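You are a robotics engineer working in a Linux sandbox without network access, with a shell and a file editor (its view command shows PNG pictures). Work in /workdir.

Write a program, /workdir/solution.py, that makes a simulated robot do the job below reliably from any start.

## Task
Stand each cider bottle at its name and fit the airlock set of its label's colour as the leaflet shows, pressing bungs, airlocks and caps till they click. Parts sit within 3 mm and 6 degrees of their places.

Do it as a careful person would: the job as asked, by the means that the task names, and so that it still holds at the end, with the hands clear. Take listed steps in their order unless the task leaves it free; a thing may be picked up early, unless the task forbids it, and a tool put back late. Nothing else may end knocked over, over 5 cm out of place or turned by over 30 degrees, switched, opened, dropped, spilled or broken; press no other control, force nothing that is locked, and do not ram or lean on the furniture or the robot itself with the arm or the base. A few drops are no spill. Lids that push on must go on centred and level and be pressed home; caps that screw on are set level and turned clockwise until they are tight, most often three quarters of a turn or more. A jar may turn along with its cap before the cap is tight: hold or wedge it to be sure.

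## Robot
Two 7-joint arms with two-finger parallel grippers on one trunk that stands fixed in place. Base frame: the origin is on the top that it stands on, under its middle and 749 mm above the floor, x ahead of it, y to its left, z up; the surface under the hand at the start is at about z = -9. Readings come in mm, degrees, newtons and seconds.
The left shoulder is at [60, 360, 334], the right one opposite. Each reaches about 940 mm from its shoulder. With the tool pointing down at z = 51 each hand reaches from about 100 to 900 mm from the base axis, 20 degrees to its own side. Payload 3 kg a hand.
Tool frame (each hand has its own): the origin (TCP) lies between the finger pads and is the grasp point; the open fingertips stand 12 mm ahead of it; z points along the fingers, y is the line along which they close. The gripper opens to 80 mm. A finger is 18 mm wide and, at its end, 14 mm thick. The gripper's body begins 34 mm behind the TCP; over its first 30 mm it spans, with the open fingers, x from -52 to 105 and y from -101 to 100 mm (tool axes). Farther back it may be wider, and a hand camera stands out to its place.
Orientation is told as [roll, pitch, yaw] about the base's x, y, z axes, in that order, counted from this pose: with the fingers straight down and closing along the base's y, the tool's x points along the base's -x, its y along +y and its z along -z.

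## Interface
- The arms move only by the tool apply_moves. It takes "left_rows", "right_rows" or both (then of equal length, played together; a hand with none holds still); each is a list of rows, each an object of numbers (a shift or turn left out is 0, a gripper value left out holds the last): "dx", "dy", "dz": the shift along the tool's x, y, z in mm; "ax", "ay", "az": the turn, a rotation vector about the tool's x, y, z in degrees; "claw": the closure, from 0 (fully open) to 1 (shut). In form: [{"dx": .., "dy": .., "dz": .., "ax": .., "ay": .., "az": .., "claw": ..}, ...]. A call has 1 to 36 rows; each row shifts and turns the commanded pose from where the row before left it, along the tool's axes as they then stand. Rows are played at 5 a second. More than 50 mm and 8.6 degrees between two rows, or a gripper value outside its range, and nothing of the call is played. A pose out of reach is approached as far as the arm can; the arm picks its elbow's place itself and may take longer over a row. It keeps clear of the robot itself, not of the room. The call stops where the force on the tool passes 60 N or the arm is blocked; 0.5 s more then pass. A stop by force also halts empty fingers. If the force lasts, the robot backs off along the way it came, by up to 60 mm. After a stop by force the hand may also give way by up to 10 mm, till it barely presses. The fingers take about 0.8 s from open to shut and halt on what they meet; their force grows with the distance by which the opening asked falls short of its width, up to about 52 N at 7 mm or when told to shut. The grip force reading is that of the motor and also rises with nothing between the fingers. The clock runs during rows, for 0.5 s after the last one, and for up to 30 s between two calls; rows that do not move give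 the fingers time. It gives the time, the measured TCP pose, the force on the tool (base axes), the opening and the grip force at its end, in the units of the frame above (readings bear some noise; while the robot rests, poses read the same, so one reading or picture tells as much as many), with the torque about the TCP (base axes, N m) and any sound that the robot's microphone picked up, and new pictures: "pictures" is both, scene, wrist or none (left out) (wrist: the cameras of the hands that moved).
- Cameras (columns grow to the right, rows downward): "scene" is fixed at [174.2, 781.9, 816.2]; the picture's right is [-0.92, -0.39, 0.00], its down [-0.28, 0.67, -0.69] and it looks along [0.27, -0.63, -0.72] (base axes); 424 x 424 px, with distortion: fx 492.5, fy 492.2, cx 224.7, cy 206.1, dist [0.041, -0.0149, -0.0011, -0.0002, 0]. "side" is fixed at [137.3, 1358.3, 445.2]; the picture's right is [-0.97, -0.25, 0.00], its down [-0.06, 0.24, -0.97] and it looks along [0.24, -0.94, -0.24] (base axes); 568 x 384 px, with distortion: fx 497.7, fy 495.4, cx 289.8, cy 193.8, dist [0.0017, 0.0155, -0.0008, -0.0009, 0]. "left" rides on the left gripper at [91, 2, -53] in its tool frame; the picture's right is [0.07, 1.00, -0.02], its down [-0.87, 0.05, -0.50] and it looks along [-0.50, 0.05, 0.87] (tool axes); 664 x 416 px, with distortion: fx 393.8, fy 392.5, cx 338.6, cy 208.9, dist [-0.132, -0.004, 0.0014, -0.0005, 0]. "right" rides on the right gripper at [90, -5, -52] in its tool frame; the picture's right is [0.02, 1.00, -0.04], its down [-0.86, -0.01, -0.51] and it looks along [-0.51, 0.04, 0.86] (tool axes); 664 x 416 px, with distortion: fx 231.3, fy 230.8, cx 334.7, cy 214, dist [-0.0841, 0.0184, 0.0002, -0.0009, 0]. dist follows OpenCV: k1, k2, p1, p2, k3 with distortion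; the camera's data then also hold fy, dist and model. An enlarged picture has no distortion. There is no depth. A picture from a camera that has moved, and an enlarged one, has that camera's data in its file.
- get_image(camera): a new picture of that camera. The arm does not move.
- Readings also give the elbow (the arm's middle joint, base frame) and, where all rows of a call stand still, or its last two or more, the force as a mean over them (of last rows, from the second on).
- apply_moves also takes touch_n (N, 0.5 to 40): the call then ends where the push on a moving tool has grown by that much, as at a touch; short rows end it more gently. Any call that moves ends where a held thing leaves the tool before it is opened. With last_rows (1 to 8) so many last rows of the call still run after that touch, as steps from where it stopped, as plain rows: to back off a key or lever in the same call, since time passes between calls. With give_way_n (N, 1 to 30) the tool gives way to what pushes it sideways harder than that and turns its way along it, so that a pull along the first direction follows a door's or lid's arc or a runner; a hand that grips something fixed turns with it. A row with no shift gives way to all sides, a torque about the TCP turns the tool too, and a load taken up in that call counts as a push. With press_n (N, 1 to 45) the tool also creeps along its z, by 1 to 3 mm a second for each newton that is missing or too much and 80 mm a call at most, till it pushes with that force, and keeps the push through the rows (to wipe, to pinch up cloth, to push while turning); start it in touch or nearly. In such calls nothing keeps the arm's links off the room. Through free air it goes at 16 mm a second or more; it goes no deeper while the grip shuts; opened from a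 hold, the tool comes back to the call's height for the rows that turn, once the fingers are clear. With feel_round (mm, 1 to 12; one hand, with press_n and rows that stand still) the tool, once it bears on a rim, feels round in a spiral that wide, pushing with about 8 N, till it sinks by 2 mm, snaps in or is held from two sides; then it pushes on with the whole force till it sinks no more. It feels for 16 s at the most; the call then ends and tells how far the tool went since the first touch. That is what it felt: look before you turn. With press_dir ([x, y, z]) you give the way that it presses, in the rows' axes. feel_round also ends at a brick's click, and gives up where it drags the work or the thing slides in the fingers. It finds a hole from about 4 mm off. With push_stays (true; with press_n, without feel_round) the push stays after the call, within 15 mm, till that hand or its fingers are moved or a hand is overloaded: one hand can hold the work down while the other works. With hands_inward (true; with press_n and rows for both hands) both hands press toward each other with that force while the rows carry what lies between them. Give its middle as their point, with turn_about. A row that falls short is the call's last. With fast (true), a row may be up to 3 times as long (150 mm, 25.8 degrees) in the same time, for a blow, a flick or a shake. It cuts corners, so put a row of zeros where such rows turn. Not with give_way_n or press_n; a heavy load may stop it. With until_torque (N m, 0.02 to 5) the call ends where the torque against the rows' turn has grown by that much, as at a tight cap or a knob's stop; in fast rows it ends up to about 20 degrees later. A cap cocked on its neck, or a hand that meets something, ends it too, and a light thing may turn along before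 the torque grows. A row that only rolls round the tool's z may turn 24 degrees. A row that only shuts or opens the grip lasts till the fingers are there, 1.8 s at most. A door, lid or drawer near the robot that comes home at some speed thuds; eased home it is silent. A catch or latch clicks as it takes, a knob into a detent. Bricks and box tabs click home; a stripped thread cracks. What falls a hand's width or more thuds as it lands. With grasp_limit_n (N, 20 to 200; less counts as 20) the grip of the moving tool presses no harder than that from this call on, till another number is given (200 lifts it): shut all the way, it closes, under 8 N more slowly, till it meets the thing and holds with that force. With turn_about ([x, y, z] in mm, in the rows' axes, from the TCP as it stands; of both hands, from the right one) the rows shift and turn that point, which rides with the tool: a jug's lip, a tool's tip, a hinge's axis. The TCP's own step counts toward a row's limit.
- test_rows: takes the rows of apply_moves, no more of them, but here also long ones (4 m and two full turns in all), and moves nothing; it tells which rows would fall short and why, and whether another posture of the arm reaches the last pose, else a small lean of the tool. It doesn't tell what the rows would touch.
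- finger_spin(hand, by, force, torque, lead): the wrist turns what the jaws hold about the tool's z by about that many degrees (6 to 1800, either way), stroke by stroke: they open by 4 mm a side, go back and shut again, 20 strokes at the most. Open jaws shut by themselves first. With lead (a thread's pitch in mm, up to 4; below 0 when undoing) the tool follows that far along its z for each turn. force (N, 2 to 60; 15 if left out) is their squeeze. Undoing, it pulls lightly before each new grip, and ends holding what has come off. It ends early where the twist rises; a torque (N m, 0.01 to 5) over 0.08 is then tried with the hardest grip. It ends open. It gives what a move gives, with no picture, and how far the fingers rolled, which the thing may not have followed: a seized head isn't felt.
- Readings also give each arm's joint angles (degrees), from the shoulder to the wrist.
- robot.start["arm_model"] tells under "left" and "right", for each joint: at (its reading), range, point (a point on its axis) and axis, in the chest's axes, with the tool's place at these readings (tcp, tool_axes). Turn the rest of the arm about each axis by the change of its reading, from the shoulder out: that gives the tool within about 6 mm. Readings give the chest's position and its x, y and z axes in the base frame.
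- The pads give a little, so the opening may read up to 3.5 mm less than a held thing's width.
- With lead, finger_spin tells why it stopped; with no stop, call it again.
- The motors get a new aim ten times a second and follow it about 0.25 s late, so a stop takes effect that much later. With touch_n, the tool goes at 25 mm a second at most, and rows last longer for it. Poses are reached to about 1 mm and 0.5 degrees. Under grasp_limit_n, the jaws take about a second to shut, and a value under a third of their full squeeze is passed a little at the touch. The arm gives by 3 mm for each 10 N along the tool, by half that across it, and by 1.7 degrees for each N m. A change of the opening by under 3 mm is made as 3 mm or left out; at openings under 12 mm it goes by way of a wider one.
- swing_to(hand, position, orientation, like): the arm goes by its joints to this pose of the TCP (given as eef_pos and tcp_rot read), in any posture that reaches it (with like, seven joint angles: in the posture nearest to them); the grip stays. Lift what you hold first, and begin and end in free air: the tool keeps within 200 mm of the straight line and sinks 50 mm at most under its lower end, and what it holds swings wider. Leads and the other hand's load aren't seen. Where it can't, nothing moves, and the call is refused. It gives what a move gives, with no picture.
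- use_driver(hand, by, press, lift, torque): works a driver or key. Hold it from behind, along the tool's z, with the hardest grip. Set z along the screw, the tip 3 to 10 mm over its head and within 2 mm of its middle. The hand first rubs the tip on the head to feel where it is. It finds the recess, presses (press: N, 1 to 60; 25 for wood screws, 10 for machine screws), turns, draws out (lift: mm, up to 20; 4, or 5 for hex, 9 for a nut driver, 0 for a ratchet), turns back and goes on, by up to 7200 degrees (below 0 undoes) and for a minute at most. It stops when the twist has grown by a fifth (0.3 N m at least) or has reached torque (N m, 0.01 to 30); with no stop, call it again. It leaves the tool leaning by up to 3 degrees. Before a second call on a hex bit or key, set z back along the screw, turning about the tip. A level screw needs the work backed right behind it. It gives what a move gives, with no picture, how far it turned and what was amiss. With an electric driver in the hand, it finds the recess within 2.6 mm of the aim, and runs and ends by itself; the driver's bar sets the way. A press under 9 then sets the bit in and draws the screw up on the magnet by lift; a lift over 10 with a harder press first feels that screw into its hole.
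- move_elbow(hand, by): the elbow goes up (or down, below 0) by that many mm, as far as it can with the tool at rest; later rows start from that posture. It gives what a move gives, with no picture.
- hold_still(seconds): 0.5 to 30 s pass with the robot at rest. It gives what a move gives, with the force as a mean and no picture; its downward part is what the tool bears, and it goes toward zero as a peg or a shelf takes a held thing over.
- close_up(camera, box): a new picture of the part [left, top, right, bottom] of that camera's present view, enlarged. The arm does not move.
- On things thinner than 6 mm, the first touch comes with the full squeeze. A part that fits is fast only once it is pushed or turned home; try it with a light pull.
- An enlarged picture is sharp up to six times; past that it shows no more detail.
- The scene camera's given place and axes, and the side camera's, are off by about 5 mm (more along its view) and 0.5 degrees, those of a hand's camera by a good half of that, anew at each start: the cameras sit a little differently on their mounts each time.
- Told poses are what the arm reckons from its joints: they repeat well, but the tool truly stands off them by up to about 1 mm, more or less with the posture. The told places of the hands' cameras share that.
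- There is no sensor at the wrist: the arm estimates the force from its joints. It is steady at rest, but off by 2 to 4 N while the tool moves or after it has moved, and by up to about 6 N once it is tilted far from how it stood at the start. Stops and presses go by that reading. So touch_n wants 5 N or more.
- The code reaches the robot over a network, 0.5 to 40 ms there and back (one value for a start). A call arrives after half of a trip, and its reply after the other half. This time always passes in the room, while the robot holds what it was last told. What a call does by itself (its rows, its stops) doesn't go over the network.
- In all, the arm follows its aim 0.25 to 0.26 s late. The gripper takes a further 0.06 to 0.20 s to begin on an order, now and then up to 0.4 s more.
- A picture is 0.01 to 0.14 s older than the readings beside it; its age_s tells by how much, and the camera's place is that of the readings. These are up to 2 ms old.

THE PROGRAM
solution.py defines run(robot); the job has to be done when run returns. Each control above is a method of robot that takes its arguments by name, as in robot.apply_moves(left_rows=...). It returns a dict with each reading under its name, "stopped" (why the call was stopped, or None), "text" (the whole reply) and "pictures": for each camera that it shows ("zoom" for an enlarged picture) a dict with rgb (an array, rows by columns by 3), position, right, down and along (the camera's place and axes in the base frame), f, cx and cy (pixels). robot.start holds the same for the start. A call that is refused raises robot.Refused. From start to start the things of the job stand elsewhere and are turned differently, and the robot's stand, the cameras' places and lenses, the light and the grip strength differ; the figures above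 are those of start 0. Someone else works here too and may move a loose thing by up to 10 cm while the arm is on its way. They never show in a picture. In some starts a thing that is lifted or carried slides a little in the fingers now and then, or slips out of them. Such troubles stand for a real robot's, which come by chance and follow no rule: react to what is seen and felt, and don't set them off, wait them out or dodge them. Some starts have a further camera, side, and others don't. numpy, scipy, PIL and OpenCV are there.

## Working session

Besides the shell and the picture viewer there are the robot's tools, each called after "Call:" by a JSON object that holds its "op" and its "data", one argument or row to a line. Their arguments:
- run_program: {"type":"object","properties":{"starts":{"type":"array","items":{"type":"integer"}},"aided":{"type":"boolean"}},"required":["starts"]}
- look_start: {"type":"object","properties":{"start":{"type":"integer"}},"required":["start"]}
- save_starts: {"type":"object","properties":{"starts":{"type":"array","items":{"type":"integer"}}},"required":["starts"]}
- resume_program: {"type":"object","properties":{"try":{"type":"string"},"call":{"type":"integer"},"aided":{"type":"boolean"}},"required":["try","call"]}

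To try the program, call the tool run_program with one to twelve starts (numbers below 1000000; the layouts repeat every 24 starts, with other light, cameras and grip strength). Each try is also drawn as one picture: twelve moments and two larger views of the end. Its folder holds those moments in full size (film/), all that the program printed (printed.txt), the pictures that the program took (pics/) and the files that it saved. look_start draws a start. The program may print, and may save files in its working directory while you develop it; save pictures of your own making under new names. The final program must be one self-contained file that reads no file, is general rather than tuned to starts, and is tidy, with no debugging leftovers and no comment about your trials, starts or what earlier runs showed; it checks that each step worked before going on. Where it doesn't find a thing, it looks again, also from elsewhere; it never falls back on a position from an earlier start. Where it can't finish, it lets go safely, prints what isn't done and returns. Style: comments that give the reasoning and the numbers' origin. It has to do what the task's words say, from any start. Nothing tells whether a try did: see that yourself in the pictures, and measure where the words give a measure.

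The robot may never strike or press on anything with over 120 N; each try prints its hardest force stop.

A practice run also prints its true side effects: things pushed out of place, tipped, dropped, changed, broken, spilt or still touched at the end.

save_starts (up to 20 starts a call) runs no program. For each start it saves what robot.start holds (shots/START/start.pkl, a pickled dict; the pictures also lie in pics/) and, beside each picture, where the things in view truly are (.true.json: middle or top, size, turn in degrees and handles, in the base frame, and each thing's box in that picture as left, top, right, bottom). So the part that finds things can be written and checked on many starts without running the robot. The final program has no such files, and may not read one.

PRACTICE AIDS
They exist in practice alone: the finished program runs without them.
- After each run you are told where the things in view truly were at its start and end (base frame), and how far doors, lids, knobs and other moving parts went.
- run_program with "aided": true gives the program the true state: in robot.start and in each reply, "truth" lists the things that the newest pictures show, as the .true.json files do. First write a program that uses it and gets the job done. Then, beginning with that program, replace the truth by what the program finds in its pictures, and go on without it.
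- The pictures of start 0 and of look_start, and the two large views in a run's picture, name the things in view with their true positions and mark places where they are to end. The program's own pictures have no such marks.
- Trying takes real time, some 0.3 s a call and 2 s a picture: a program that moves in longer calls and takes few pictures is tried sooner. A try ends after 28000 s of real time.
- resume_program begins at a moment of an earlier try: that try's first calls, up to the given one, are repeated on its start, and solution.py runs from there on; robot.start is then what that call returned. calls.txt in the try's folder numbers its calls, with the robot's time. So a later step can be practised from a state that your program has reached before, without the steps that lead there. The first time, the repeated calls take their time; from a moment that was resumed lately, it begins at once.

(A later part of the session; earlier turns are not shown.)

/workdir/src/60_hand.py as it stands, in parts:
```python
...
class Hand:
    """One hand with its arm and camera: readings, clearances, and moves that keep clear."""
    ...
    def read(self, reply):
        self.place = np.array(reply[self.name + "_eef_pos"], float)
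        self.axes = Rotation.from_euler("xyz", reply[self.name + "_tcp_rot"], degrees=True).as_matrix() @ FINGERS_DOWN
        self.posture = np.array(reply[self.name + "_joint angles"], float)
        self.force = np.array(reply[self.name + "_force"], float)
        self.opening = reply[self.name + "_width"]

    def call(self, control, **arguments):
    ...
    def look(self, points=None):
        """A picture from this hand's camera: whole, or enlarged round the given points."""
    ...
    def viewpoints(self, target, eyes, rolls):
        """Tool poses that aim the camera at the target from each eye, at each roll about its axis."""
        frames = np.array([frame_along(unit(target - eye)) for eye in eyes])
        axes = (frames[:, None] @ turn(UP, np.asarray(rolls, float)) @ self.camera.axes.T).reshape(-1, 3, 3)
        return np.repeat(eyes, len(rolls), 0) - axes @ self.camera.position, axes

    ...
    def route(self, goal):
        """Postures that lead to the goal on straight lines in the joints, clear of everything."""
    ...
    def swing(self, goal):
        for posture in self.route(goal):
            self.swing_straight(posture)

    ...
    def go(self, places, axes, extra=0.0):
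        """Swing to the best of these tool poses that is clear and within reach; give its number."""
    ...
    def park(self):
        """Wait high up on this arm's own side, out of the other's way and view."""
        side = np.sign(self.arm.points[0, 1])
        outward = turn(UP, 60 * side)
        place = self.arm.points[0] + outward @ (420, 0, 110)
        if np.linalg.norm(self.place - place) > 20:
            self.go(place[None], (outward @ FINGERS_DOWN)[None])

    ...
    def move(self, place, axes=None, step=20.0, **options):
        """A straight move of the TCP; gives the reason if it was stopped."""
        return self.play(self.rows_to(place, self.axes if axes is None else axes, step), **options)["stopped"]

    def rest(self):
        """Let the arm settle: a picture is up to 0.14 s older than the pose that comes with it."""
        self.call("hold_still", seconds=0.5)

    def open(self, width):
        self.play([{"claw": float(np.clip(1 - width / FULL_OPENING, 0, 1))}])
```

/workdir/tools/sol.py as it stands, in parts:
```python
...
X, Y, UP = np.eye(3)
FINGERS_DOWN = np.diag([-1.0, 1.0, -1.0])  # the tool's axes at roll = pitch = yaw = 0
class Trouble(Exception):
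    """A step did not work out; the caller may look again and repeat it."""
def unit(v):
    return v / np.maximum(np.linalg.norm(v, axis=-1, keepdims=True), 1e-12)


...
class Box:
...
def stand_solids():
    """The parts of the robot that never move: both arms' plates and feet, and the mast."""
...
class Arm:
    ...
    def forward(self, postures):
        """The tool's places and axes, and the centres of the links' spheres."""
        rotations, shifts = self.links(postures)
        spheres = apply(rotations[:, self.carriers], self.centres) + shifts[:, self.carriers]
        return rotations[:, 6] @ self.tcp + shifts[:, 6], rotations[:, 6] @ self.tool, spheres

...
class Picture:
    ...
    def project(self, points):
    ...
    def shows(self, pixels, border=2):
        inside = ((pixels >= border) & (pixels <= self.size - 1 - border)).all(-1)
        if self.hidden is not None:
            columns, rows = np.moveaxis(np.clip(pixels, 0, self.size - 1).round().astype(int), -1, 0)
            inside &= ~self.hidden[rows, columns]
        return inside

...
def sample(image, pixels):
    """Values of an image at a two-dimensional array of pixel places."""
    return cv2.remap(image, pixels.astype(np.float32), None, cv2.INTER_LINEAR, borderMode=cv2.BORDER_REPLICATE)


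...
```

```bash
cd /workdir && cat src/60_hand.py dev/survey.py; cat /tmp/st.py; cat tools/build.py
```

```text
# ---------------------------------------------------------------------------------------------
# Moving a hand
# ---------------------------------------------------------------------------------------------

ROW_KEYS = ("dx", "dy", "dz", "ax", "ay", "az")


class Hand:
    """One hand with its arm and camera: readings, clearances, and moves that keep clear."""

    def __init__(self, name, robot, room):
        self.name, self.robot, self.room = name, robot, room
        self.arm = Arm(robot.start["arm_model"][name], np.array(robot.start["chest position"]))
        self.other = None
        self.load = None  # the part in the fingers, in the tool's frame
        self.heard = ""
        self.random = np.random.default_rng(0)
        self.read(robot.start)
        self.told_camera = Picture.of(robot.start["pictures"][name]).carried(-self.axes.T @ self.place, self.axes.T)
        self.camera_error = np.zeros(6)

    def read(self, reply):
        self.place = np.array(reply[self.name + "_eef_pos"], float)
        self.axes = Rotation.from_euler("xyz", reply[self.name + "_tcp_rot"], degrees=True).as_matrix() @ FINGERS_DOWN
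        self.posture = np.array(reply[self.name + "_joint angles"], float)
        self.force = np.array(reply[self.name + "_force"], float)
        self.opening = reply[self.name + "_width"]

    def call(self, control, **arguments):
        try:
            reply = getattr(self.robot, control)(**arguments)
        except self.robot.Refused as refusal:
            raise Trouble(f"{control} was refused: {refusal}") from None
        if self.name + "_eef_pos" in reply:
            self.read(reply)
            self.other.read(reply)
        return reply

    # ----- seeing

    @property
    def camera(self):
        """The calibrated camera in the tool's frame."""
        return self.told_camera.corrected(self.camera_error)

    def body(self):
        """Centres and radii of the spheres of hand and arm as they stand."""
        centres, radii = hand_spheres(self.opening)
        links = self.arm.forward(self.posture[None])[2][0]
        return np.vstack([self.place + centres @ self.axes.T, links]), np.concatenate([radii, self.arm.radii])

    def look(self, points=None):
        """A picture from this hand's camera: whole, or enlarged round the given points."""
        if points is None:
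            data = self.call("get_image", camera=self.name)["pictures"][self.name]
        else:
            camera = self.camera.carried(self.place, self.axes)
            pixels = camera.project(points)
            low, high = np.maximum(pixels.min(0), 0), np.minimum(pixels.max(0), camera.size)
            if (high - low < 8).any():
                raise Trouble("the place is out of the camera's view")
            half = np.maximum(high - low, camera.size / 6) / 2  # sharp up to six times
            middle = np.clip((low + high) / 2, half, camera.size - half)
            box = [int(v) for v in np.concatenate([middle - half, middle + half]).round()]
            data = self.call("close_up", camera=self.name, box=box)["pictures"]["zoom"]
        picture = Picture.of(data).corrected(self.camera_error)
        picture.hidden = picture.cover(*self.body()) | picture.cover(*self.other.body())
        return picture

    def viewpoints(self, target, eyes, rolls):
        """Tool poses that aim the camera at the target from each eye, at each roll about its axis."""
        frames = np.array([frame_along(unit(target - eye)) for eye in eyes])
        axes = (frames[:, None] @ turn(UP, np.asarray(rolls, float)) @ self.camera.axes.T).reshape(-1, 3, 3)
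        return np.repeat(eyes, len(rolls), 0) - axes @ self.camera.position, axes

    # ----- clearances

    def hand_gaps(self, places, axes, opening, skip=()):
        """For each tool pose, the hand's distance from everything but the table and the skipped parts."""
        centres, radii = hand_spheres(opening)
        return self.room.gaps(places[:, None] + centres @ inverse(axes), radii, skip).min(1)

    def arm_gaps(self, postures):
        """For each posture, the links' distance from the room and the whole arm's from the robot."""
        places, axes, links = self.arm.forward(postures)
        moving = self.arm.carriers >= 2
        gap = self.room.gaps(links[:, moving], self.arm.radii[moving]).min(1)
        gap = np.minimum(gap, (links[..., 2] - self.arm.radii).min(1) - self.room.table)
        centres, radii = HAND_BODY[26:, :3], HAND_BODY[26:, 3] + 8
        centres, radii = np.vstack([centres, [(0, -35, -15), (0, 35, -15)]]), np.append(radii, (38, 38))
        hand = places[:, None] + centres @ inverse(axes)
        whole, radii = np.concatenate([links, hand], 1), np.append(self.arm.radii, radii)
        upper, lower = slice(0, 5), slice(12, None)  # shoulder and upper arm; wrist and hand
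        to_own = np.linalg.norm(whole[:, lower, None] - whole[:, None, upper], axis=-1)
        gap = np.minimum(gap, (to_own - radii[lower, None] - radii[upper]).min((1, 2)))
        others, other_radii = self.other.body()
        to_other = (cdist(whole.reshape(-1, 3), others[46:]) - other_radii[46:] - 25).min(1).reshape(whole.shape[:2])
        return np.minimum(gap, (to_other - radii).min(1))

    def travel_gaps(self, postures):
        """For each posture, the least distance of arm, hand and load from anything."""
        places, axes, _ = self.arm.forward(postures)
        centres, radii = hand_spheres(self.opening)
        if self.load:
            centres, radii = (np.concatenate(pair) for pair in zip((centres, radii), self.load.spheres()))
        spheres = places[:, None] + centres @ inverse(axes)
        gap = np.minimum(self.room.gaps(spheres, radii), spheres[..., 2] - radii - self.room.table).min(1)
        if self.load and self.load.kind == "bottle":  # open and full to its shoulder: keep it upright
            gap[angle_between(axes @ self.load.axis, UP) > 15] = -FAR
        return np.minimum(gap, self.arm_gaps(postures))

    def reach(self, places, axes):
        """For each tool pose, the easiest clear posture and its cost (infinite where there is none)."""
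        best, costs = np.tile(self.posture, (len(places), 1)), np.full(len(places), np.inf)
        pose, postures = self.arm.solve(places, axes)
        cost = self.arm.awkwardness(postures)
        # Clearances are the slow part: find them only for every third of each pose's easiest postures.
        order = np.lexsort((cost, pose))
        rank = np.arange(len(order)) - np.searchsorted(pose[order], pose[order])
        order = order[(rank % 3 == 0) & (rank < 15)]
        if len(order):
            pose, postures, gap = pose[order], postures[order], self.arm_gaps(postures[order])
            cost = np.where(gap > 10, cost[order] + 2 * np.exp((10 - gap.clip(10)) / 8), np.inf)
            order = np.argsort(-cost)
            best[pose[order]], costs[pose[order]] = postures[order], cost[order]
        return best, costs

    # ----- long moves, by the joints

    def route(self, goal):
        """Postures that lead to the goal on straight lines in the joints, clear of everything."""
        start = self.posture
        margin = min(18.0, self.travel_gaps(np.array([start, goal])).min() - 1.5)

        def passable(a, b):
            steps = int(np.abs((b - a) * (1, 1, 1, 1, 0.5, 0.5, 0.3)).sum() / 2.5) + 3
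            line = np.linspace(a, b, steps)
            return all(self.travel_gaps(part).min() >= margin for part in (line[steps // 2 % 6::6], line))

        def length(*postures):
            return np.linalg.norm(np.diff(postures, axis=0), axis=1).sum()

        if passable(start, goal):
            return [goal]
        from_start, to_goal = [], []
        for spread in (0, 12, 25, 45, 45):
            # Ways lead over things: try raised points of the direct line, then ever wilder ones.
            vias = start + self.random.uniform(-0.1, 1.1, (60, 1)).clip(0, 1) * (goal - start)
            vias += self.random.normal(0, spread, vias.shape)
            places, axes, _ = self.arm.forward(vias)
            places[:, 2] += self.random.uniform(30, 280, len(vias))
            if self.load and self.load.kind == "bottle":
                leaning = axes @ self.load.axis
                axes = from_rotvec(unit(np.cross(leaning, UP)) * angle_between(leaning, UP)[:, None]) @ axes
            vias = self.arm.follow(vias, places, axes, rounds=6)
            vias = vias[self.arm.allowed(vias, 5) & (vias[:, 3] > 45) & (self.travel_gaps(vias) > 20)]
            for via in sorted(vias, key=lambda via: length(start, via, goal))[:25]:
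                first, second = passable(start, via), passable(via, goal)
                if first and second:
                    return [via, goal]
                from_start += [via] * first
                to_goal += [via] * second
            pairs = sorted(((a, b) for a in from_start for b in to_goal), key=lambda ab: length(start, *ab, goal))
            for a, b in pairs[:40]:
                if passable(a, b):
                    return [a, b, goal]
        raise Trouble("there is no clear way for the arm")

    def swing(self, goal):
        for posture in self.route(goal):
            self.swing_straight(posture)

    def swing_straight(self, goal):
        line = np.linspace(self.posture, goal, 21)
        places, axes, _ = self.arm.forward(line)
        astray = np.linalg.norm(places - np.linspace(places[0], places[-1], 21), axis=1).max()
        # swing_to takes the straight way in the joints only within its own bounds (200 and 50 mm).
        if astray > 140 or places[:, 2].min() < min(places[0, 2], places[-1, 2]) - 30:
            self.swing_straight(line[10])
            self.swing_straight(goal)
            return
        orientation = Rotation.from_matrix(axes[-1] @ FINGERS_DOWN).as_euler("xyz", degrees=True)
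        reply = self.call("swing_to", hand=self.name, position=places[-1].tolist(),
                          orientation=orientation.tolist(), like=goal.tolist())
        if reply["stopped"] or np.linalg.norm(self.place - places[-1]) > 8:
            raise Trouble(f"the arm's swing ended early: {reply['stopped']}")

    def go(self, places, axes, extra=0.0):
        """Swing to the best of these tool poses that is clear and within reach; give its number."""
        postures, costs = self.reach(places, axes)
        costs = costs + extra + np.abs(postures - self.posture).max(1) / 200
        for i in np.argsort(costs)[:np.isfinite(costs).sum()]:
            if self.travel_gaps(postures[i][None])[0] > 15:
                self.swing(postures[i])
                return i
        raise Trouble("no such pose is clear and within reach")

    def park(self):
        """Wait high up on this arm's own side, out of the other's way and view."""
        side = np.sign(self.arm.points[0, 1])
        outward = turn(UP, 60 * side)
        place = self.arm.points[0] + outward @ (420, 0, 110)
        if np.linalg.norm(self.place - place) > 20:
            self.go(place[None], (outward @ FINGERS_DOWN)[None])

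    # ----- short moves, by rows

    def rows_to(self, place, axes, step):
        rotation = to_rotvec(self.axes.T @ axes)
        count = int(min(34, max(np.linalg.norm(place - self.place) / step, np.linalg.norm(rotation) / 8) + 1))
        frames = self.axes @ from_rotvec(np.arange(count)[:, None] * rotation / count)
        shifts = inverse(frames) @ (place - self.place) / count
        return [dict(zip(ROW_KEYS, np.append(shift, rotation / count).tolist())) for shift in shifts]

    def play(self, rows, **options):
        return self.call("apply_moves", **{self.name + "_rows": rows}, **options)

    def move(self, place, axes=None, step=20.0, **options):
        """A straight move of the TCP; gives the reason if it was stopped."""
        return self.play(self.rows_to(place, self.axes if axes is None else axes, step), **options)["stopped"]

    def rest(self):
        """Let the arm settle: a picture is up to 0.14 s older than the pose that comes with it."""
        self.call("hold_still", seconds=0.5)

    def open(self, width):
        self.play([{"claw": float(np.clip(1 - width / FULL_OPENING, 0, 1))}])

import pickle,time,builtins
LOG=open('log.txt','w')
def print(*a): builtins.print(*a,file=LOG,flush=True)
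class Room:
    table=0.0
    def __init__(s): s.solids=stand_solids()+[Box(np.array([900.,0,300]),np.eye(3),np.array([150.,2000,300]))];s.extra=[Box(np.array([700.,0,150]),np.eye(3),np.array([300.,2000,170]))]
    def gaps(s,c,r,skip=()): return gaps(s.solids+s.extra,c,r)
def run(robot):
    room=Room();L=Hand('left',robot,room);R=Hand('right',robot,room);L.other=R;R.other=L
    out={'start':robot.start,'survey':[],'calib':[],'truth':{}}
    def keep(reply):
        for t in reply.get('truth',[]): out['truth'][(t['name'],tuple(t.get('centre',t.get('top',()))))]=t
    keep(robot.start)
    for h in(L,R):
        def wrap(f):
            def g(c,**k):
                try: r=f(c,**k)
                except Trouble as e:
                    h=f.__self__;g_=np.array(k['like']);line=np.linspace(h.posture,g_,9);p,a,_=h.arm.forward(line)
                    print('REFUSED',h.name,h.posture,g_.round(1),p[-1].round(),h.other.posture,robot.test_rows(**{h.name+'_rows':h.rows_to(p[-1],a[-1],40)})['text'][:200])
                    raise
                keep(r)
                return r
            return g
        h.call=wrap(h.call)
    T=time.time()
    for h in(L,R): h.move(np.append(h.place[:2],400),step=40);h.open(0)
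    for h,side in((L,1),(R,-1)):
        h.other.park()
        for x,y in((220,520),(500,500),(500,170),(180,140)):
            eye=np.array([x,y*side,480.])
            try:
                p,a=h.viewpoints(eye*(1,1,0),eye[None],[-90,90]);
                h.go(p,a);h.rest()
                a=h.look();h.move(h.place+(45,-20*side,0));h.rest();b=h.look()
                out['survey'].append((h.name,a.__dict__,b.__dict__))
            except Trouble as e: print('TROUBLE',x,y*side,e)
    print('survey',time.time()-T)
    th=list(out['truth'].values());C=[t for t in th if 'caddy' in t['name']][0]
    c=np.array(C['centre']);room.extra=[Box(np.array([780.,0,150]),np.eye(3),np.array([200.,2000,150]))]+[Cylinder(np.array(t['centre'])*(1,1,0),UP,31,150) for t in th if 'cider' in t['name']]
    for h in(R,L):
        h.other.park()
        for az,lean,dist in((0,0,230),(90,0,230),(180,0,230),(270,0,230),(0,35,230),(90,35,230),(180,35,230),(270,35,230),(45,0,330)):
            eye=c+turn(UP,C['yaw']+az)@turn(Y,lean)@UP*dist
            p,a=h.viewpoints(c,eye[None],np.arange(0,360,15))
            want=turn(UP,C['yaw']+az)@X
            try:
                i=h.go(p,a,(angle_between(a[:,:,0]*(1,1,0),want)/25)**2 if lean==0 else 0);h.rest()
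                out['calib'].append((h.name,h.look().__dict__))
            except Trouble as e: print('TROUBLE',az,lean,e)
        out['fingers_'+h.name]=[]
        for w in(0,40):
            h.open(w);out['fingers_'+h.name].append((h.opening,h.place,h.axes,h.look(h.place+np.array([[12,-w/2-20,16],[12,w/2+20,16],[-12,0,0]])@h.axes.T).__dict__))
    print('all',time.time()-T)
    pickle.dump(out,open('data.pkl','wb'))
    print('\n'*30,[(t['name'],t.get('centre'),t.get('size'),t.get('yaw')) for t in out['truth'].values() if not any(w in t['name'] for w in('bottle','bung','bell','cap')) and not t['name'].endswith('airlock')])
import sys,pickle,time;sys.path.insert(0,'tools')
from sol import *
def stereo(a,b):
    base=b.position-a.position;B=np.linalg.norm(base);right=base/B
    down=unit(np.cross(a.axes[:,2],right));axes=np.column_stack([right,down,np.cross(right,down)])
    f=240;ND=112
    u,v=np.meshgrid(np.arange(-260-ND,260),np.arange(-330,330))
    rays=np.stack([u,v,np.full(u.shape,f)],-1)@axes.T
    ims=[];oks=[]
    for p in(a,b):
        px=p.project(p.position+rays);oks.append(p.shows(px));ims.append(sample(cv2.GaussianBlur(p.rgb,(0,0),0.7),px)*oks[-1][...,None].astype(np.uint8))
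    m=cv2.StereoSGBM_create(8,ND,5,P1=8*3*25,P2=32*3*25,disp12MaxDiff=1,uniquenessRatio=15,speckleWindowSize=150,speckleRange=1,mode=cv2.STEREO_SGBM_MODE_HH)
    d=m.compute(*ims)/16
    ok=(d>9)&(cv2.erode(oks[0].astype(np.uint8),np.ones((9,9)))>0)
    r,c=np.nonzero(ok);k=cv2.erode(oks[1].astype(np.uint8),np.ones((9,9)))[r,(c-d[r,c]).round().astype(int)]>0;r,c=r[k],c[k]
    return a.position+rays[r,c]*(B/d[r,c])[:,None]
def hmap(P,cell=5):
    H=np.full((1100//cell,1700//cell),-99.)
    i=((1000-P[:,0])/cell).astype(int);j=((850-P[:,1])/cell).astype(int);k=(i>=0)&(i<H.shape[0])&(j>=0)&(j<H.shape[1])&(P[:,2]>-60)
    np.maximum.at(H,(i[k],j[k]),P[k,2]);im=cv2.applyColorMap(np.clip((H+30)/330*255,0,255).astype(np.uint8),cv2.COLORMAP_TURBO);im[H<-90]=0;return im
if __name__=='__main__':
  out=[]
  for s in map(int,sys.argv[1:]):
    D=pickle.load(open(f'data/s{s}.pkl','rb'));t=time.time()
    Ps=[stereo(Picture(**a),Picture(**b)) for h,a,b in D['survey']];print(time.time()-t,[np.median(P[np.abs(P[:,2])<40,2]).round(1) for P in Ps])
    out.append(cv2.resize(hmap(np.vstack(Ps)),None,fx=1.6,fy=1.6,interpolation=0))
  D=pickle.load(open(f'data/s0.pkl','rb'))
  ims=[cv2.resize((a['rgb']*(1-0.5*a['hidden'][...,None]*np.array([0,1,0]))).astype(np.uint8)[:,:,::-1],(408,256)) for h,a,b in D['survey']]
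  cv2.imwrite('view/a.png',np.vstack([np.hstack(out),np.hstack(ims[:4]),np.hstack(ims[4:])]))
import glob,sys
s=''.join(open(f).read() for f in sorted(glob.glob('/workdir/src/*.py')))
s=s.rstrip('\n')+'\n'
open('/workdir/tools/sol.py','w').write(s)
for f in sys.argv[1:]: s+='\n\n'+open(f).read()
open('/workdir/solution.py','w').write(s)
compile(s,'solution.py','exec')
```

View /workdir/start0/pics/000_scene.png

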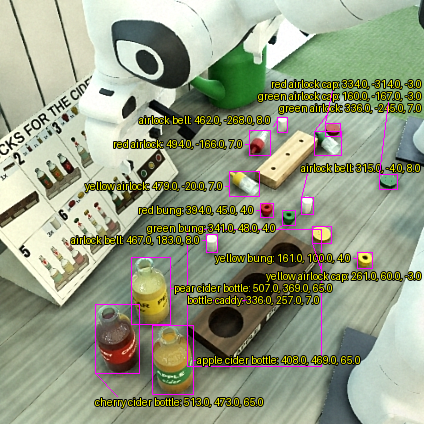

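```bash
cd /workdir && ls view pics runs | head -80; head -60 view/truth.txt | cut -c1-200; cat tools/base.py tools/tile.py
```

```text
pics:

runs:
003_start0
004_start0
005_start5
006_start0
007_start0
008_start0
008_start1
008_start2

view:
a.png
b.png
layouts.png
m_scene.png
truth.txt
== start 0 [550.9, 262.3, 302.9] [506.5, -218.9, 246.0] {'scene': ((424, 424), 492.5, [174, 781, 816]), 'right': ((416, 664), 231.3, [417, -223, 298]), 'left': ((416, 664), 393.8, [460, 265, 356]), 's
    airlock bell [315.0, -4.0, 8.0] [23.0, 23.0, 34.0] 6.0 0 [-9.0, 25.0] {}
    airlock bell [462.0, -268.0, 8.0] [23.0, 23.0, 34.0] 161.0 0 [-9.0, 25.0] {}
    airlock bell [467.0, 183.0, 8.0] [23.0, 23.0, 34.0] 66.0 0 [-9.0, 25.0] {}
    apple cider bottle [408.0, 469.0, 65.0] [61.0, 61.0, 149.0] 79.0 0 [-9.0, 140.0] {}
    bottle caddy [336.0, 257.0, 7.0] [297.0, 99.0, 32.0] -106.0 0 [-9.0, 23.0] {}
    cherry cider bottle [513.0, 473.0, 65.0] [61.0, 61.0, 149.0] 155.0 0 [-9.0, 140.0] {}
    green airlock [336.0, -245.0, 7.0] [33.0, 33.0, 83.0] -36.0 90 [-9.0, 24.0] {}
    green airlock cap [160.0, -167.0, -3.0] [39.0, 39.0, 12.0] 158.0 0 [-9.0, 3.0] {}
    green bung [341.0, 48.0, 4.0] [28.0, 26.0, 26.0] 72.0 0 [-9.0, 17.0] {}
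    pear cider bottle [507.0, 369.0, 65.0] [61.0, 61.0, 149.0] 163.0 0 [-9.0, 140.0] {}
    red airlock [494.0, -166.0, 7.0] [33.0, 33.0, 83.0] 88.0 90 [-9.0, 24.0] {}
    red airlock cap [334.0, -314.0, -3.0] [39.0, 39.0, 12.0] -109.0 0 [-9.0, 3.0] {}
    red bung [394.0, 45.0, 4.0] [28.0, 26.0, 26.0] -124.0 0 [-9.0, 17.0] {}
    yellow airlock [479.0, -20.0, 7.0] [33.0, 33.0, 83.0] -22.0 90 [-9.0, 24.0] {}
    yellow airlock cap [261.0, 60.0, -3.0] [39.0, 39.0, 12.0] 117.0 0 [-9.0, 3.0] {}
    yellow bung [161.0, 100.0, 4.0] [28.0, 26.0, 26.0] 27.0 0 [-9.0, 17.0] {}
== start 1 [676.9, 174.4, 318.3] [520.1, -342.7, 306.8] {'scene': ((424, 424), 404.1, [248, -723, 686]), 'right': ((416, 664), 279.6, [427, -347, 356]), 'left': ((416, 664), 275.1, [585, 171, 369]), '
    airlock bell [178.0, -122.0, 16.0] [22.0, 22.0, 33.0] -101.0 0 [-1.0, 32.0] {}
    airlock bell [219.0, -225.0, 16.0] [22.0, 22.0, 33.0] -117.0 0 [-1.0, 32.0] {}
    airlock bell [495.0, 67.0, 16.0] [22.0, 22.0, 33.0] 104.0 0 [-1.0, 32.0] {}
    apple cider bottle [328.0, 431.0, 73.0] [61.0, 61.0, 147.0] -54.0 0 [-1.0, 146.0] {}
    bottle caddy [232.0, 139.0, 15.0] [294.0, 98.0, 31.0] -96.0 0 [-1.0, 30.0] {}
    cherry cider bottle [254.0, 475.0, 73.0] [61.0, 61.0, 147.0] 75.0 0 [-1.0, 146.0] {}
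    green airlock [473.0, -321.0, 15.0] [32.0, 32.0, 82.0] -158.0 90 [-1.0, 31.0] {}
    green airlock cap [342.0, -220.0, 5.0] [39.0, 39.0, 12.0] -68.0 0 [-1.0, 11.0] {}
    green bung [347.0, -98.0, 12.0] [27.0, 26.0, 26.0] -111.0 0 [-1.0, 24.0] {}
    pear cider bottle [526.0, 333.0, 73.0] [61.0, 61.0, 147.0] -71.0 0 [-1.0, 146.0] {}
    red airlock [519.0, -238.0, 15.0] [32.0, 32.0, 82.0] -45.0 90 [-1.0, 31.0] {}
    red airlock cap [138.0, -215.0, 5.0] [39.0, 39.0, 12.0] -146.0 0 [-1.0, 11.0] {}
    red bung [454.0, 16.0, 12.0] [27.0, 26.0, 26.0] -130.0 0 [-1.0, 24.0] {}
    yellow airlock [483.0, -132.0, 15.0] [32.0, 32.0, 82.0] 70.0 90 [-1.0, 31.0] {}
    yellow airlock cap [286.0, -367.0, 5.0] [39.0, 39.0, 12.0] -120.0 0 [-1.0, 11.0] {}
    yellow bung [340.0, 93.0, 12.0] [27.0, 26.0, 26.0] 158.0 0 [-1.0, 24.0] {}
== start 2 [524.7, 220.2, 294.8] [544.1, -253.7, 305.7] {'scene': ((424, 424), 418.7, [269, 704, 828]), 'right': ((416, 664), 246.8, [453, -249, 354]), 'left': ((416, 664), 289.6, [429, 219, 348]), 's
    airlock bell [389.0, 35.0, 15.0] [22.0, 22.0, 33.0] -81.0 0 [-1.0, 32.0] {}
    airlock bell [550.0, 267.0, 15.0] [22.0, 22.0, 33.0] -164.0 0 [-1.0, 32.0] {}
    airlock bell [567.0, -93.0, 15.0] [22.0, 22.0, 33.0] -81.0 0 [-1.0, 32.0] {}
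    apple cider bottle [227.0, 301.0, 72.0] [60.0, 60.0, 146.0] 97.0 0 [-1.0, 145.0] {}
    bottle caddy [196.0, 151.0, 14.0] [292.0, 97.0, 31.0] -174.0 0 [-1.0, 30.0] {}
    cherry cider bottle [400.0, 211.0, 72.0] [60.0, 60.0, 146.0] -99.0 0 [-1.0, 145.0] {}
    green airlock [325.0, -430.0, 15.0] [32.0, 32.0, 82.0] 24.0 90 [-1.0, 31.0] {}
    green airlock cap [300.0, -200.0, 5.0] [39.0, 39.0, 12.0] 103.0 0 [-1.0, 11.0] {}
    green bung [364.0, -121.0, 11.0] [27.0, 26.0, 25.0] -56.0 0 [-1.0, 24.0] {}
    pear cider bottle [350.0, 423.0, 72.0] [60.0, 60.0, 146.0] -104.0 0 [-1.0, 145.0] {}
    red airlock [370.0, -235.0, 15.0] [32.0, 32.0, 82.0] 36.0 90 [-1.0, 31.0] {}
    red airlock cap [91.0, -228.0, 5.0] [39.0, 39.0, 12.0] -160.0 0 [-1.0, 11.0] {}
    red bung [221.0, -197.0, 11.0] [27.0, 26.0, 25.0] -107.0 0 [-1.0, 24.0] {}
    yellow airlock [443.0, -67.0, 15.0] [32.0, 32.0, 82.0] -22.0 90 [-1.0, 31.0] {}
    yellow airlock cap [236.0, -309.0, 5.0] [39.0, 39.0, 12.0] -95.0 0 [-1.0, 11.0] {}
    yellow bung [242.0, -127.0, 11.0] [27.0, 26.0, 25.0] 115.0 0 [-1.0, 24.0] {}
== start 3 [680.5, 116.8, 327.6] [544.2, -384.2, 323.6] {'scene': ((424, 424), 577.9, [762, 927, 1128]), 'right': ((416, 664), 245.6, [455, -384, 375]), 'left': ((416, 664), 222.7, [590, 114, 376]), '
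    airlock bell [91.0, -111.0, 13.0] [22.0, 22.0, 32.0] 15.0 0 [-4.0, 29.0] {}
    airlock bell [191.0, 38.0, 13.0] [22.0, 22.0, 32.0] 86.0 0 [-4.0, 29.0] {}
    airlock bell [406.0, -3.0, 13.0] [22.0, 22.0, 32.0] -31.0 0 [-4.0, 29.0] {}
    apple cider bottle [295.0, 514.0, 68.0] [59.0, 59.0, 142.0] 154.0 0 [-4.0, 139.0] {}
    bottle caddy [283.0, 86.0, 12.0] [285.0, 95.0, 30.0] -92.0 0 [-4.0, 27.0] {}
    cherry cider bottle [311.0, 351.0, 68.0] [59.0, 59.0, 142.0] 9.0 0 [-4.0, 139.0] {}
    green airlock [500.0, -258.0, 12.0] [31.0, 31.0, 80.0] -68.0 90 [-4.0, 28.0] {}
    green airlock cap [197.0, -229.0, 2.0] [38.0, 38.0, 11.0] 121.0 0 [-4.0, 8.0] {}
import numpy as np, cv2, pickle, time
from scipy.spatial.transform import Rotation as Rot
R0=np.diag([-1.,1.,-1.])
def rpy2R(r): return Rot.from_euler('xyz',r,degrees=True).as_matrix()@R0
def R2rpy(R): return Rot.from_matrix(R@R0).as_euler('xyz',degrees=True)
def Rz(a): return Rot.from_euler('z',a,degrees=True).as_matrix()
def Ry(a): return Rot.from_euler('y',a,degrees=True).as_matrix()
def Rx(a): return Rot.from_euler('x',a,degrees=True).as_matrix()
class B:
    def __init__(s,robot):
        s.r=robot; s.last=robot.start
    def pose(s,h): return np.array(s.last[h+'_eef_pos'],float),rpy2R(s.last[h+'_tcp_rot'])
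    def rows(s,p0,Ra,p1,Rb,step=45,astep=8,claw=None):
        rv=Rot.from_matrix(Ra.T@Rb).as_rotvec(degrees=True)
        n=max(1,int(np.ceil(max(np.linalg.norm(p1-p0)/step,np.linalg.norm(rv)/astep))))
        out=[];R=Ra.copy();dR=Rot.from_rotvec(rv/n,degrees=True).as_matrix()
        for i in range(n):
            d=R.T@(p1-p0)/n
            row=dict(zip(('dx','dy','dz','ax','ay','az'),map(float,list(d)+list(rv/n))))
            if claw is not None: row['claw']=claw
            out.append(row);R=R@dR
        return out
    def go(s,h,p=None,R=None,step=45,astep=8,claw=None,**kw):
        p0,Ra=s.pose(h)
        p=p0 if p is None else np.array(p,float); R=Ra if R is None else R
        rows=s.rows(p0,Ra,p,R,step,astep,claw)
        for i in range(0,len(rows),36):
            s.last=s.r.apply_moves(**{h+'_rows':rows[i:i+36]},**kw)
            if s.last['stopped']: break
        s.show(h)
        return s.last
    def raw(s,h,rows,**kw):
        s.last=s.r.apply_moves(**{h+'_rows':rows},**kw); s.show(h); return s.last
    def show(s,h):
        L=s.last
        print('t',L['t'],h,L[h+'_eef_pos'],L[h+'_tcp_rot'],'F',L[h+'_force'],'w',L[h+'_width'],L[h+'_grip_force'],'q',L[h+'_joint angles'],'STOP',L['stopped'],{k:v for k,v in L.items() if not(k.startswith(('left','right','chest')) or k in('t','text','pictures','stopped','truth'))})
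def proj(c,P):
    P=np.atleast_2d(P)-np.array(c['position']); M=np.array([c['right'],c['down'],c['along']])
    q=P@M.T; x=q[:,0]/q[:,2];y=q[:,1]/q[:,2]
    if 'dist' in c:
        k1,k2,p1,p2,k3=c['dist'];r2=x*x+y*y;k=1+k1*r2+k2*r2**2+k3*r2**3
        x,y=x*k+2*p1*x*y+p2*(r2+2*x*x),y*k+p1*(r2+2*y*y)+2*p2*x*y
    return np.c_[c['f']*x+c['cx'],c.get('fy',c['f'])*y+c['cy']]
def handcam(b,h):
    s=b.r.start;c=dict(s['pictures'][h]);p0=np.array(s[h+'_eef_pos']);Ra=rpy2R(s[h+'_tcp_rot'])
    p,R=b.pose(h);D=R@Ra.T
    c['position']=p+D@(c['position']-p0)
    for k in('right','down','along'): c[k]=D@c[k]
    return c
def zoom(b,cam,P,r):
    c=handcam(b,cam) if cam in('left','right') else b.r.start['pictures'][cam]
    u=proj(c,P)[0];d=np.dot(np.array(P)-c['position'],c['along']);h=c['f']*r/d
    H,W=c['rgb'].shape[:2]
    box=[int(max(0,u[0]-h)),int(max(0,u[1]-h)),int(min(W,u[0]+h)),int(min(H,u[1]+h))]
    try:
        z=b.r.close_up(camera=cam,box=box); print(cam,box,z['text'],z['pictures']['zoom']['rgb'].shape,z['pictures']['zoom']['f']);return z
    except b.r.Refused as e: print('refused',box,e)
import sys,cv2,numpy as np,os
out=sys.argv[1];n=int(sys.argv[2]);k=float(sys.argv[3]);fs=sys.argv[4:]
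ims=[]
for f in fs:
    im=cv2.imread(f)
    if k!=1: im=cv2.resize(im,None,fx=k,fy=k,interpolation=cv2.INTER_AREA if k<1 else cv2.INTER_CUBIC)
    cv2.putText(im,os.path.basename(f)[:-4],(4,14),0,0.5,(255,0,255),1); ims.append(im)
h=max(i.shape[0] for i in ims);w=max(i.shape[1] for i in ims)
R=(len(ims)+n-1)//n
M=np.zeros((R*h,n*w,3),np.uint8)
for i,im in enumerate(ims): M[i//n*h:i//n*h+im.shape[0],i%n*w:i%n*w+im.shape[1]]=im
cv2.imwrite(out,M)
```

```bash
cd /workdir && cat > src/45_room.py <<'EOF'

# ---------------------------------------------------------------------------------------------
# The room: what the arms have to keep clear of
# ---------------------------------------------------------------------------------------------

def depth_map(first, second):
    """Stereo from two pictures a sidestep apart: a rectified picture and its points (NaN if unmatched)."""
    step = second.position - first.position
    down = unit(np.cross(first.axes[:, 2], step))
    axes = np.column_stack([unit(step), down, np.cross(unit(step), down)])
    # With a 50 mm step and this focal length, disparities of 8 to 120 pixels span 1500 to 100 mm.
    focal, least, count = 240, 8, 112
    columns, rows = np.meshgrid(np.arange(-300 - count, 300), np.arange(-300, 300))
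    rays = np.stack([columns, rows, np.full(rows.shape, focal)], -1) @ axes.T
    images, valid = [], []
    for picture in (first, second):
        pixels = picture.project(picture.position + rays)
        shown = picture.shows(pixels).astype(np.uint8)
        images.append(sample(cv2.GaussianBlur(picture.rgb, (0, 0), 0.7), pixels) * shown[..., None])
        valid.append(cv2.erode(shown, np.ones((9, 9))) > 0)
    # The smoothness weights are those that OpenCV recommends for colour and a 5 pixel window.
    matcher = cv2.StereoSGBM_create(least, count, 5, P1=600, P2=2400, disp12MaxDiff=1, uniquenessRatio=15,
                                    speckleWindowSize=150, speckleRange=1, mode=cv2.STEREO_SGBM_MODE_HH)
    disparity = np.maximum(matcher.compute(*images) / 16, 1)
    partner = (np.arange(columns.shape[1]) - disparity).round().astype(int).clip(0)
    matched = (disparity > least + 1) & valid[0] & np.take_along_axis(valid[1], partner, 1)
    points = first.position + rays * np.where(matched, np.linalg.norm(step) / disparity, np.nan)[..., None]
    centre = -np.array([columns[0, 0], rows[0, 0]])
    return Picture(images[0], first.position, axes, np.full(2, focal), centre, np.zeros(5)), points.astype(np.float32)


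def agreed_points(maps):
    """The points of several depth maps, less those that more of the others see through than confirm."""
    points = np.vstack([cloud[::2, ::2].reshape(-1, 3) for _, cloud in maps])
    points = points[(points > Room.LOW - 60 * UP).all(1) & (points < Room.HIGH).all(1)]
    votes = np.zeros(len(points))
    for picture, cloud in maps:
        pixels, depth = picture.project(points), picture.depth(points)
        seen = picture.shows(pixels) & (depth > 100)
        columns, rows = pixels[seen].round().astype(int).T
        beyond = picture.depth(cloud[rows, columns]) / depth[seen] - 1
        votes[seen] += 1.0 * (np.abs(beyond) < 0.04) - (beyond > 0.06)  # a pixel of disparity is 4 %
    return points[votes >= 1]


class Room:
    """The table's height, the job's things as solids, and everything else as a grid of distances."""

    LOW, HIGH, CELL = np.array([-200.0, -1000, 0]), np.array([1100.0, 1000, 700]), 10.0

    def __init__(self):
        self.table = 5.0  # until it is measured: the stated -9, and the robot may stand 1 cm lower
        self.parts, self.caddy, self.rack = [], None, None
        self.stand = stand_solids()
        # Until it has been seen, nothing is trusted below the height at which the hands begin.
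        self.unseen = [Box(np.array([750.0, 0, 0]), np.eye(3), np.array([400.0, 1000, 370])),
                       Box(np.array([0.0, 0, 0]), np.eye(3), np.array([400.0, 1000, 250]))]
        self.clutter = None

    @property
    def things(self):
        return self.parts + [block for block in (self.caddy, self.rack) if block]

    def map_clutter(self, points):
        """Take the points that belong to no known thing as the tops of columns that stand on the table."""
        known = self.stand + [solid for thing in self.things for solid in thing.solids()]
        points = points[points[:, 2] > self.table + 25]  # the table's own points scatter by up to 20 mm
        points = points[gaps(known, points, 0.0) > 25]
        edges = [np.arange(low, high + 1, self.CELL) for low, high in zip(self.LOW, self.HIGH)]
        counts = np.histogramdd(points, edges)[0]
        patches, number = ndimage.label(counts > 0, np.ones((3, 3, 3)))
        large = np.bincount(patches.ravel(), counts.ravel() > 0) >= 40  # smaller patches are mismatches
        filled = np.maximum.accumulate(large[patches][..., ::-1], axis=2)[..., ::-1]
        filled[0, 0, 0] = True  # distances need something to be measured from
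        self.clutter = (ndimage.distance_transform_edt(~filled) * self.CELL).astype(np.float32)
        self.unseen = []

    def gaps(self, centres, radii, skip=()):
        solids = self.stand + self.unseen + [s for thing in self.things if thing not in skip for s in thing.solids()]
        gap = gaps(solids, centres, radii)
        if self.clutter is not None:
            cells = np.moveaxis((centres - self.LOW) / self.CELL - 0.5, -1, 0)
            gap = np.minimum(gap, ndimage.map_coordinates(self.clutter, cells, order=1, mode="nearest") - radii)
        return gap

EOF
python3 - <<'EOF'
import re
p='/workdir/src/60_hand.py';s=open(p).read()
old=s[s.index("    def swing(self, goal):"):s.index("    def go(self, places")]
new='''    def swing(self, goal):
        for posture in self.route(goal):
            line = np.linspace(self.posture, posture, 25)
            places, axes, _ = self.arm.forward(line)
            at, to = 0, 24
            while at < 24:
                # swing_to keeps to the line in the joints only within its own bounds (200 and 50 mm),
                # and refuses some postures near the robot. Then go half as far, in the end by rows.
                astray = np.linalg.norm(places[at:to + 1] - np.linspace(places[at], places[to], to - at + 1), axis=1)
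                sag = min(places[at, 2], places[to, 2]) - places[at:to + 1, 2].min()
                if astray.max() > 140 or sag > 30 or not self.swing_to(line[to], places[to], axes[to]):
                    if to - at > 1 and np.abs(line[to] - line[at]).max() > 25:
                        to = (at + to) // 2
                        continue
                    self.move(places[to], axes[to], step=30)
                if np.linalg.norm(self.place - places[to]) > 8:
                    raise Trouble("the arm did not get where it was sent")
                at, to = to, 24

    def swing_to(self, posture, place, axes):
        orientation = Rotation.from_matrix(axes @ FINGERS_DOWN).as_euler("xyz", degrees=True)
        try:
            self.call("swing_to", hand=self.name, position=place.tolist(), orientation=orientation.tolist(),
                      like=posture.tolist())
        except self.robot.Refused:
            return False
        return True

'''
s=s.replace(old,new)
old=s[s.index("        try:\n            reply = getattr"):s.index("        if self.name + \"_eef_pos\" in reply")]
s=s.replace(old,"        reply = getattr(self.robot, control)(**arguments)\n")
open(p,'w').write(s)
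EOF
cat > dev/survey2.py <<'EOF'
import pickle,time,builtins
LOG=open('log.txt','w')
def print(*a): builtins.print(*a,file=LOG,flush=True)
def pack(p):
    d=dict(p.__dict__);d['rgb']=cv2.imencode('.png',d['rgb'])[1];d['hidden']=cv2.imencode('.png',d['hidden'].astype(np.uint8))[1];return d
def run(robot):
    room=Room();L=Hand('left',robot,room);R=Hand('right',robot,room);L.other=R;R.other=L
    out={'survey':[],'zoom':[],'truth':{}}
    def keep(reply):
        for t in reply.get('truth',[]): out['truth'][(t['name'],tuple(t.get('centre',t.get('top',()))))]=t
    keep(robot.start)
    for h in(L,R):
        def wrap(f):
            def g(c,**k):
                try: r=f(c,**k)
                except robot.Refused as e:
                    print('REFUSED',c,str(e)[:80],np.round(k.get('position',0)));raise
                keep(r)
                if r.get('stopped'): print('STOP',c,r['stopped'])
                return r
            return g
        h.call=wrap(h.call)
    T=time.time()
    for h in(L,R): h.move(np.append(h.place[:2],420),step=40);h.open(0)
    maps=[]
    for h,side in((L,1),(R,-1)):
        h.other.park()
        for x,y,ahead in((270,140,400),(200,150,0),(210,500,0),(280,440,400),(500,480,0),(500,160,0)):
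            eye=np.array([x,y*side,530.])
            try:
                p,a=h.viewpoints(eye*(1,1,0)+(ahead+1)*X,eye[None],[-90,90]);
                h.go(p,a);h.rest()
                a=h.look();h.move(h.place+a.axes@(35,35,0));h.rest();b=h.look()
                out['survey'].append((h.name,pack(a),pack(b)))
                if not ahead: out['zoom'].append((h.name,pack(h.look(eye*(1,1,0)+np.array([[230,230,0],[-230,-230,0]])))))
            except Trouble as e: print('TROUBLE',x,y*side,e)
    print('survey',time.time()-T)
    pickle.dump(out,open('data.pkl','wb'))
EOF
python3 tools/build.py dev/survey2.py; df -h /workdir | tail -1; du -sh runs data shots
```

```text
/dev/vda        252G  1.9G   80G   3% /
278M	runs
123M	data
96M	shots
```

Call:
{"op": "run_program", "data": {
  "starts": [0,3,5,6],
  "aided": true
}}

```text
start 0: the program ran to its end; ended at 78 s after 86 calls; force stops 0; side effects: none; picture: runs/009_start0/film.png
truly, at the start (base frame, mm): bottle caddy middle [336.0, 257.0, 7.0], turned -106.0 degrees; apple cider bottle middle [408.0, 469.0, 65.0], turned 79.0 degrees; airlock bell middle [467.0, 183.0, 8.0], turned 66.0 degrees; pear cider bottle middle [507.0, 369.0, 65.0], turned 163.0 degrees; airlock bell middle [315.0, -4.0, 8.0], turned 6.0 degrees; cherry cider bottle middle [513.0, 473.0, 65.0], turned 155.0 degrees; airlock bell middle [462.0, -268.0, 8.0], turned 161.0 degrees; green bung middle [341.0, 48.0, 4.0], turned 72.0 degrees; green airlock middle [336.0, -245.0, 7.0], turned -36.0 degrees; green airlock cap middle [160.0, -167.0, -3.0], turned 158.0 degrees; yellow bung middle [161.0, 100.0, 4.0], turned 27.0 degrees; yellow airlock middle [479.0, -20.0, 7.0], turned -22.0 degrees; yellow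 airlock cap middle [261.0, 60.0, -3.0], turned 117.0 degrees; red bung middle [394.0, 45.0, 4.0], turned -124.0 degrees; red airlock middle [494.0, -166.0, 7.0], turned 88.0 degrees; red airlock cap middle [334.0, -314.0, -3.0], turned -109.0 degrees
truly, at the end (base frame, mm): bottle caddy middle [336.0, 257.0, 7.0], turned -106.0 degrees; apple cider bottle middle [408.0, 469.0, 65.0], turned 79.0 degrees; airlock bell middle [467.0, 183.0, 8.0], turned 66.0 degrees; pear cider bottle middle [507.0, 369.0, 65.0], turned 163.0 degrees; airlock bell middle [315.0, -4.0, 8.0], turned 6.0 degrees; cherry cider bottle middle [513.0, 473.0, 65.0], turned 155.0 degrees; airlock bell middle [462.0, -268.0, 8.0], turned 161.0 degrees; green bung middle [341.0, 48.0, 4.0], turned 72.0 degrees; green airlock middle [336.0, -245.0, 7.0], turned -36.0 degrees; green airlock cap middle [160.0, -167.0, -3.0], turned 158.0 degrees; yellow bung middle [161.0, 100.0, 4.0], turned 27.0 degrees; yellow airlock middle [479.0, -20.0, 7.0], turned -22.0 degrees; yellow airlock cap middle [261.0, 60.0, -3.0], turned 117.0 degrees; red bung middle [394.0, 45.0, 4.0], turned -124.0 degrees; red airlock middle [494.0, -166.0, 7.0], turned 88.0 degrees; red airlock cap middle [334.0, -314.0, -3.0], turned -109.0 degrees

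start 3: the program ran to its end; ended at 75 s after 86 calls; force stops 0; side effects: none; picture: runs/009_start3/film.png
truly, at the start (base frame, mm): bottle caddy middle [283.0, 86.0, 12.0], turned -92.0 degrees; apple cider bottle middle [295.0, 514.0, 68.0], turned 154.0 degrees; airlock bell middle [191.0, 38.0, 13.0], turned 86.0 degrees; pear cider bottle middle [511.0, 376.0, 68.0], turned -167.0 degrees; airlock bell middle [406.0, -3.0, 13.0], turned -31.0 degrees; cherry cider bottle middle [311.0, 351.0, 68.0], turned 9.0 degrees; airlock bell middle [91.0, -111.0, 13.0], turned 15.0 degrees; green bung middle [118.0, -44.0, 9.0], turned 107.0 degrees; green airlock middle [500.0, -258.0, 12.0], turned -68.0 degrees; green airlock cap middle [197.0, -229.0, 2.0], turned 121.0 degrees; yellow bung middle [409.0, 132.0, 9.0], turned 131.0 degrees; yellow airlock middle [500.0, -68.0, 12.0], turned -120.0 degrees; yellow airlock cap middle [304.0, -332.0, 2.0], turned -140.0 degrees; red bung middle [252.0, -170.0, 9.0], turned -160.0 degrees; red airlock middle [368.0, -117.0, 12.0], turned 66.0 degrees; red airlock cap middle [286.0, -241.0, 2.0], turned -115.0 degrees
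truly, at the end (base frame, mm): bottle caddy middle [283.0, 86.0, 12.0], turned -92.0 degrees; apple cider bottle middle [295.0, 514.0, 68.0], turned 154.0 degrees; airlock bell middle [191.0, 38.0, 13.0], turned 86.0 degrees; pear cider bottle middle [511.0, 376.0, 68.0], turned -167.0 degrees; airlock bell middle [406.0, -3.0, 13.0], turned -31.0 degrees; cherry cider bottle middle [311.0, 351.0, 68.0], turned 9.0 degrees; airlock bell middle [91.0, -111.0, 13.0], turned 15.0 degrees; green bung middle [118.0, -44.0, 9.0], turned 107.0 degrees; green airlock middle [500.0, -258.0, 12.0], turned -68.0 degrees; green airlock cap middle [197.0, -229.0, 2.0], turned 121.0 degrees; yellow bung middle [409.0, 132.0, 9.0], turned 131.0 degrees; yellow airlock middle [500.0, -68.0, 12.0], turned -120.0 degrees; yellow airlock cap middle [304.0, -332.0, 2.0], turned -140.0 degrees; red bung middle [252.0, -170.0, 9.0], turned -160.0 degrees; red airlock middle [368.0, -117.0, 12.0], turned 66.0 degrees; red airlock cap middle [286.0, -241.0, 2.0], turned -115.0 degrees

start 5: the program ran to its end; ended at 74 s after 86 calls; force stops 0; side effects: none; picture: runs/009_start5/film.png
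truly, at the start (base frame, mm): bottle caddy middle [254.0, 175.0, 8.0], turned -7.0 degrees; apple cider bottle middle [355.0, 469.0, 66.0], turned -44.0 degrees; airlock bell middle [381.0, -121.0, 9.0], turned -6.0 degrees; pear cider bottle middle [236.0, 421.0, 66.0], turned -27.0 degrees; airlock bell middle [469.0, 40.0, 9.0], turned -84.0 degrees; cherry cider bottle middle [438.0, 365.0, 66.0], turned 164.0 degrees; airlock bell middle [408.0, -166.0, 9.0], turned -78.0 degrees; green bung middle [170.0, -238.0, 5.0], turned 2.0 degrees; green airlock middle [480.0, -379.0, 9.0], turned -155.0 degrees; green airlock cap middle [249.0, -221.0, -2.0], turned 44.0 degrees; yellow bung middle [268.0, 0.0, 5.0], turned -176.0 degrees; yellow airlock middle [543.0, -90.0, 41.0], turned -163.0 degrees; yellow airlock cap middle [357.0, -433.0, -2.0], turned -126.0 degrees; red bung middle [415.0, 275.0, 5.0], turned -50.0 degrees; red airlock middle [374.0, -261.0, 9.0], turned -93.0 degrees; red airlock cap middle [66.0, -220.0, -2.0], turned 124.0 degrees
truly, at the end (base frame, mm): bottle caddy middle [254.0, 175.0, 8.0], turned -7.0 degrees; apple cider bottle middle [355.0, 469.0, 66.0], turned -44.0 degrees; airlock bell middle [381.0, -121.0, 9.0], turned -6.0 degrees; pear cider bottle middle [236.0, 421.0, 66.0], turned -27.0 degrees; airlock bell middle [469.0, 40.0, 9.0], turned -84.0 degrees; cherry cider bottle middle [438.0, 365.0, 66.0], turned 164.0 degrees; airlock bell middle [408.0, -166.0, 9.0], turned -78.0 degrees; green bung middle [170.0, -238.0, 5.0], turned 2.0 degrees; green airlock middle [480.0, -379.0, 9.0], turned -155.0 degrees; green airlock cap middle [249.0, -221.0, -2.0], turned 44.0 degrees; yellow bung middle [268.0,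 0.0, 5.0], turned -176.0 degrees; yellow airlock middle [543.0, -90.0, 41.0], turned -163.0 degrees; yellow airlock cap middle [357.0, -433.0, -2.0], turned -126.0 degrees; red bung middle [415.0, 275.0, 5.0], turned -50.0 degrees; red airlock middle [374.0, -261.0, 9.0], turned -93.0 degrees; red airlock cap middle [66.0, -220.0, -2.0], turned 124.0 degrees

start 6: the program ran to its end; ended at 72 s after 86 calls; force stops 0; side effects: none; picture: runs/009_start6/film.png
truly, at the start (base frame, mm): bottle caddy middle [184.0, 136.0, 15.0], turned 96.0 degrees; apple cider bottle middle [209.0, 395.0, 70.0], turned 66.0 degrees; airlock bell middle [437.0, -75.0, 16.0], turned 71.0 degrees; pear cider bottle middle [456.0, 431.0, 70.0], turned 0.0 degrees; airlock bell middle [408.0, -22.0, 16.0], turned 124.0 degrees; cherry cider bottle middle [489.0, 512.0, 70.0], turned -133.0 degrees; airlock bell middle [341.0, -369.0, 16.0], turned 112.0 degrees; green bung middle [282.0, -101.0, 12.0], turned 145.0 degrees; green airlock middle [363.0, -305.0, 47.0], turned 16.0 degrees; green airlock cap middle [88.0, -138.0, 5.0], turned 106.0 degrees; yellow bung middle [152.0, -191.0, 12.0], turned -81.0 degrees; yellow airlock middle [555.0, -91.0, 15.0], turned 22.0 degrees; yellow airlock cap middle [198.0, -275.0, 5.0], turned 68.0 degrees; red bung middle [330.0, 63.0, 12.0], turned 51.0 degrees; red airlock middle [487.0, -210.0, 15.0], turned 80.0 degrees; red airlock cap middle [355.0, -85.0, 5.0], turned 164.0 degrees
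truly, at the end (base frame, mm): bottle caddy middle [184.0, 136.0, 15.0], turned 96.0 degrees; apple cider bottle middle [209.0, 395.0, 70.0], turned 66.0 degrees; airlock bell middle [437.0, -75.0, 16.0], turned 71.0 degrees; pear cider bottle middle [456.0, 431.0, 70.0], turned 0.0 degrees; airlock bell middle [408.0, -22.0, 16.0], turned 124.0 degrees; cherry cider bottle middle [489.0, 512.0, 70.0], turned -133.0 degrees; airlock bell middle [341.0, -369.0, 16.0], turned 112.0 degrees; green bung middle [282.0, -101.0, 12.0], turned 145.0 degrees; green airlock middle [363.0, -305.0, 47.0], turned 16.0 degrees; green airlock cap middle [88.0, -138.0, 5.0], turned 106.0 degrees; yellow bung middle [152.0, -191.0, 12.0], turned -81.0 degrees; yellow airlock middle [555.0, -91.0, 15.0], turned 22.0 degrees; yellow airlock cap middle [198.0, -275.0, 5.0], turned 68.0 degrees; red bung middle [330.0, 63.0, 12.0], turned 51.0 degrees; red airlock middle [487.0, -210.0, 15.0], turned 80.0 degrees; red airlock cap middle [355.0, -85.0, 5.0], turned 164.0 degrees
```

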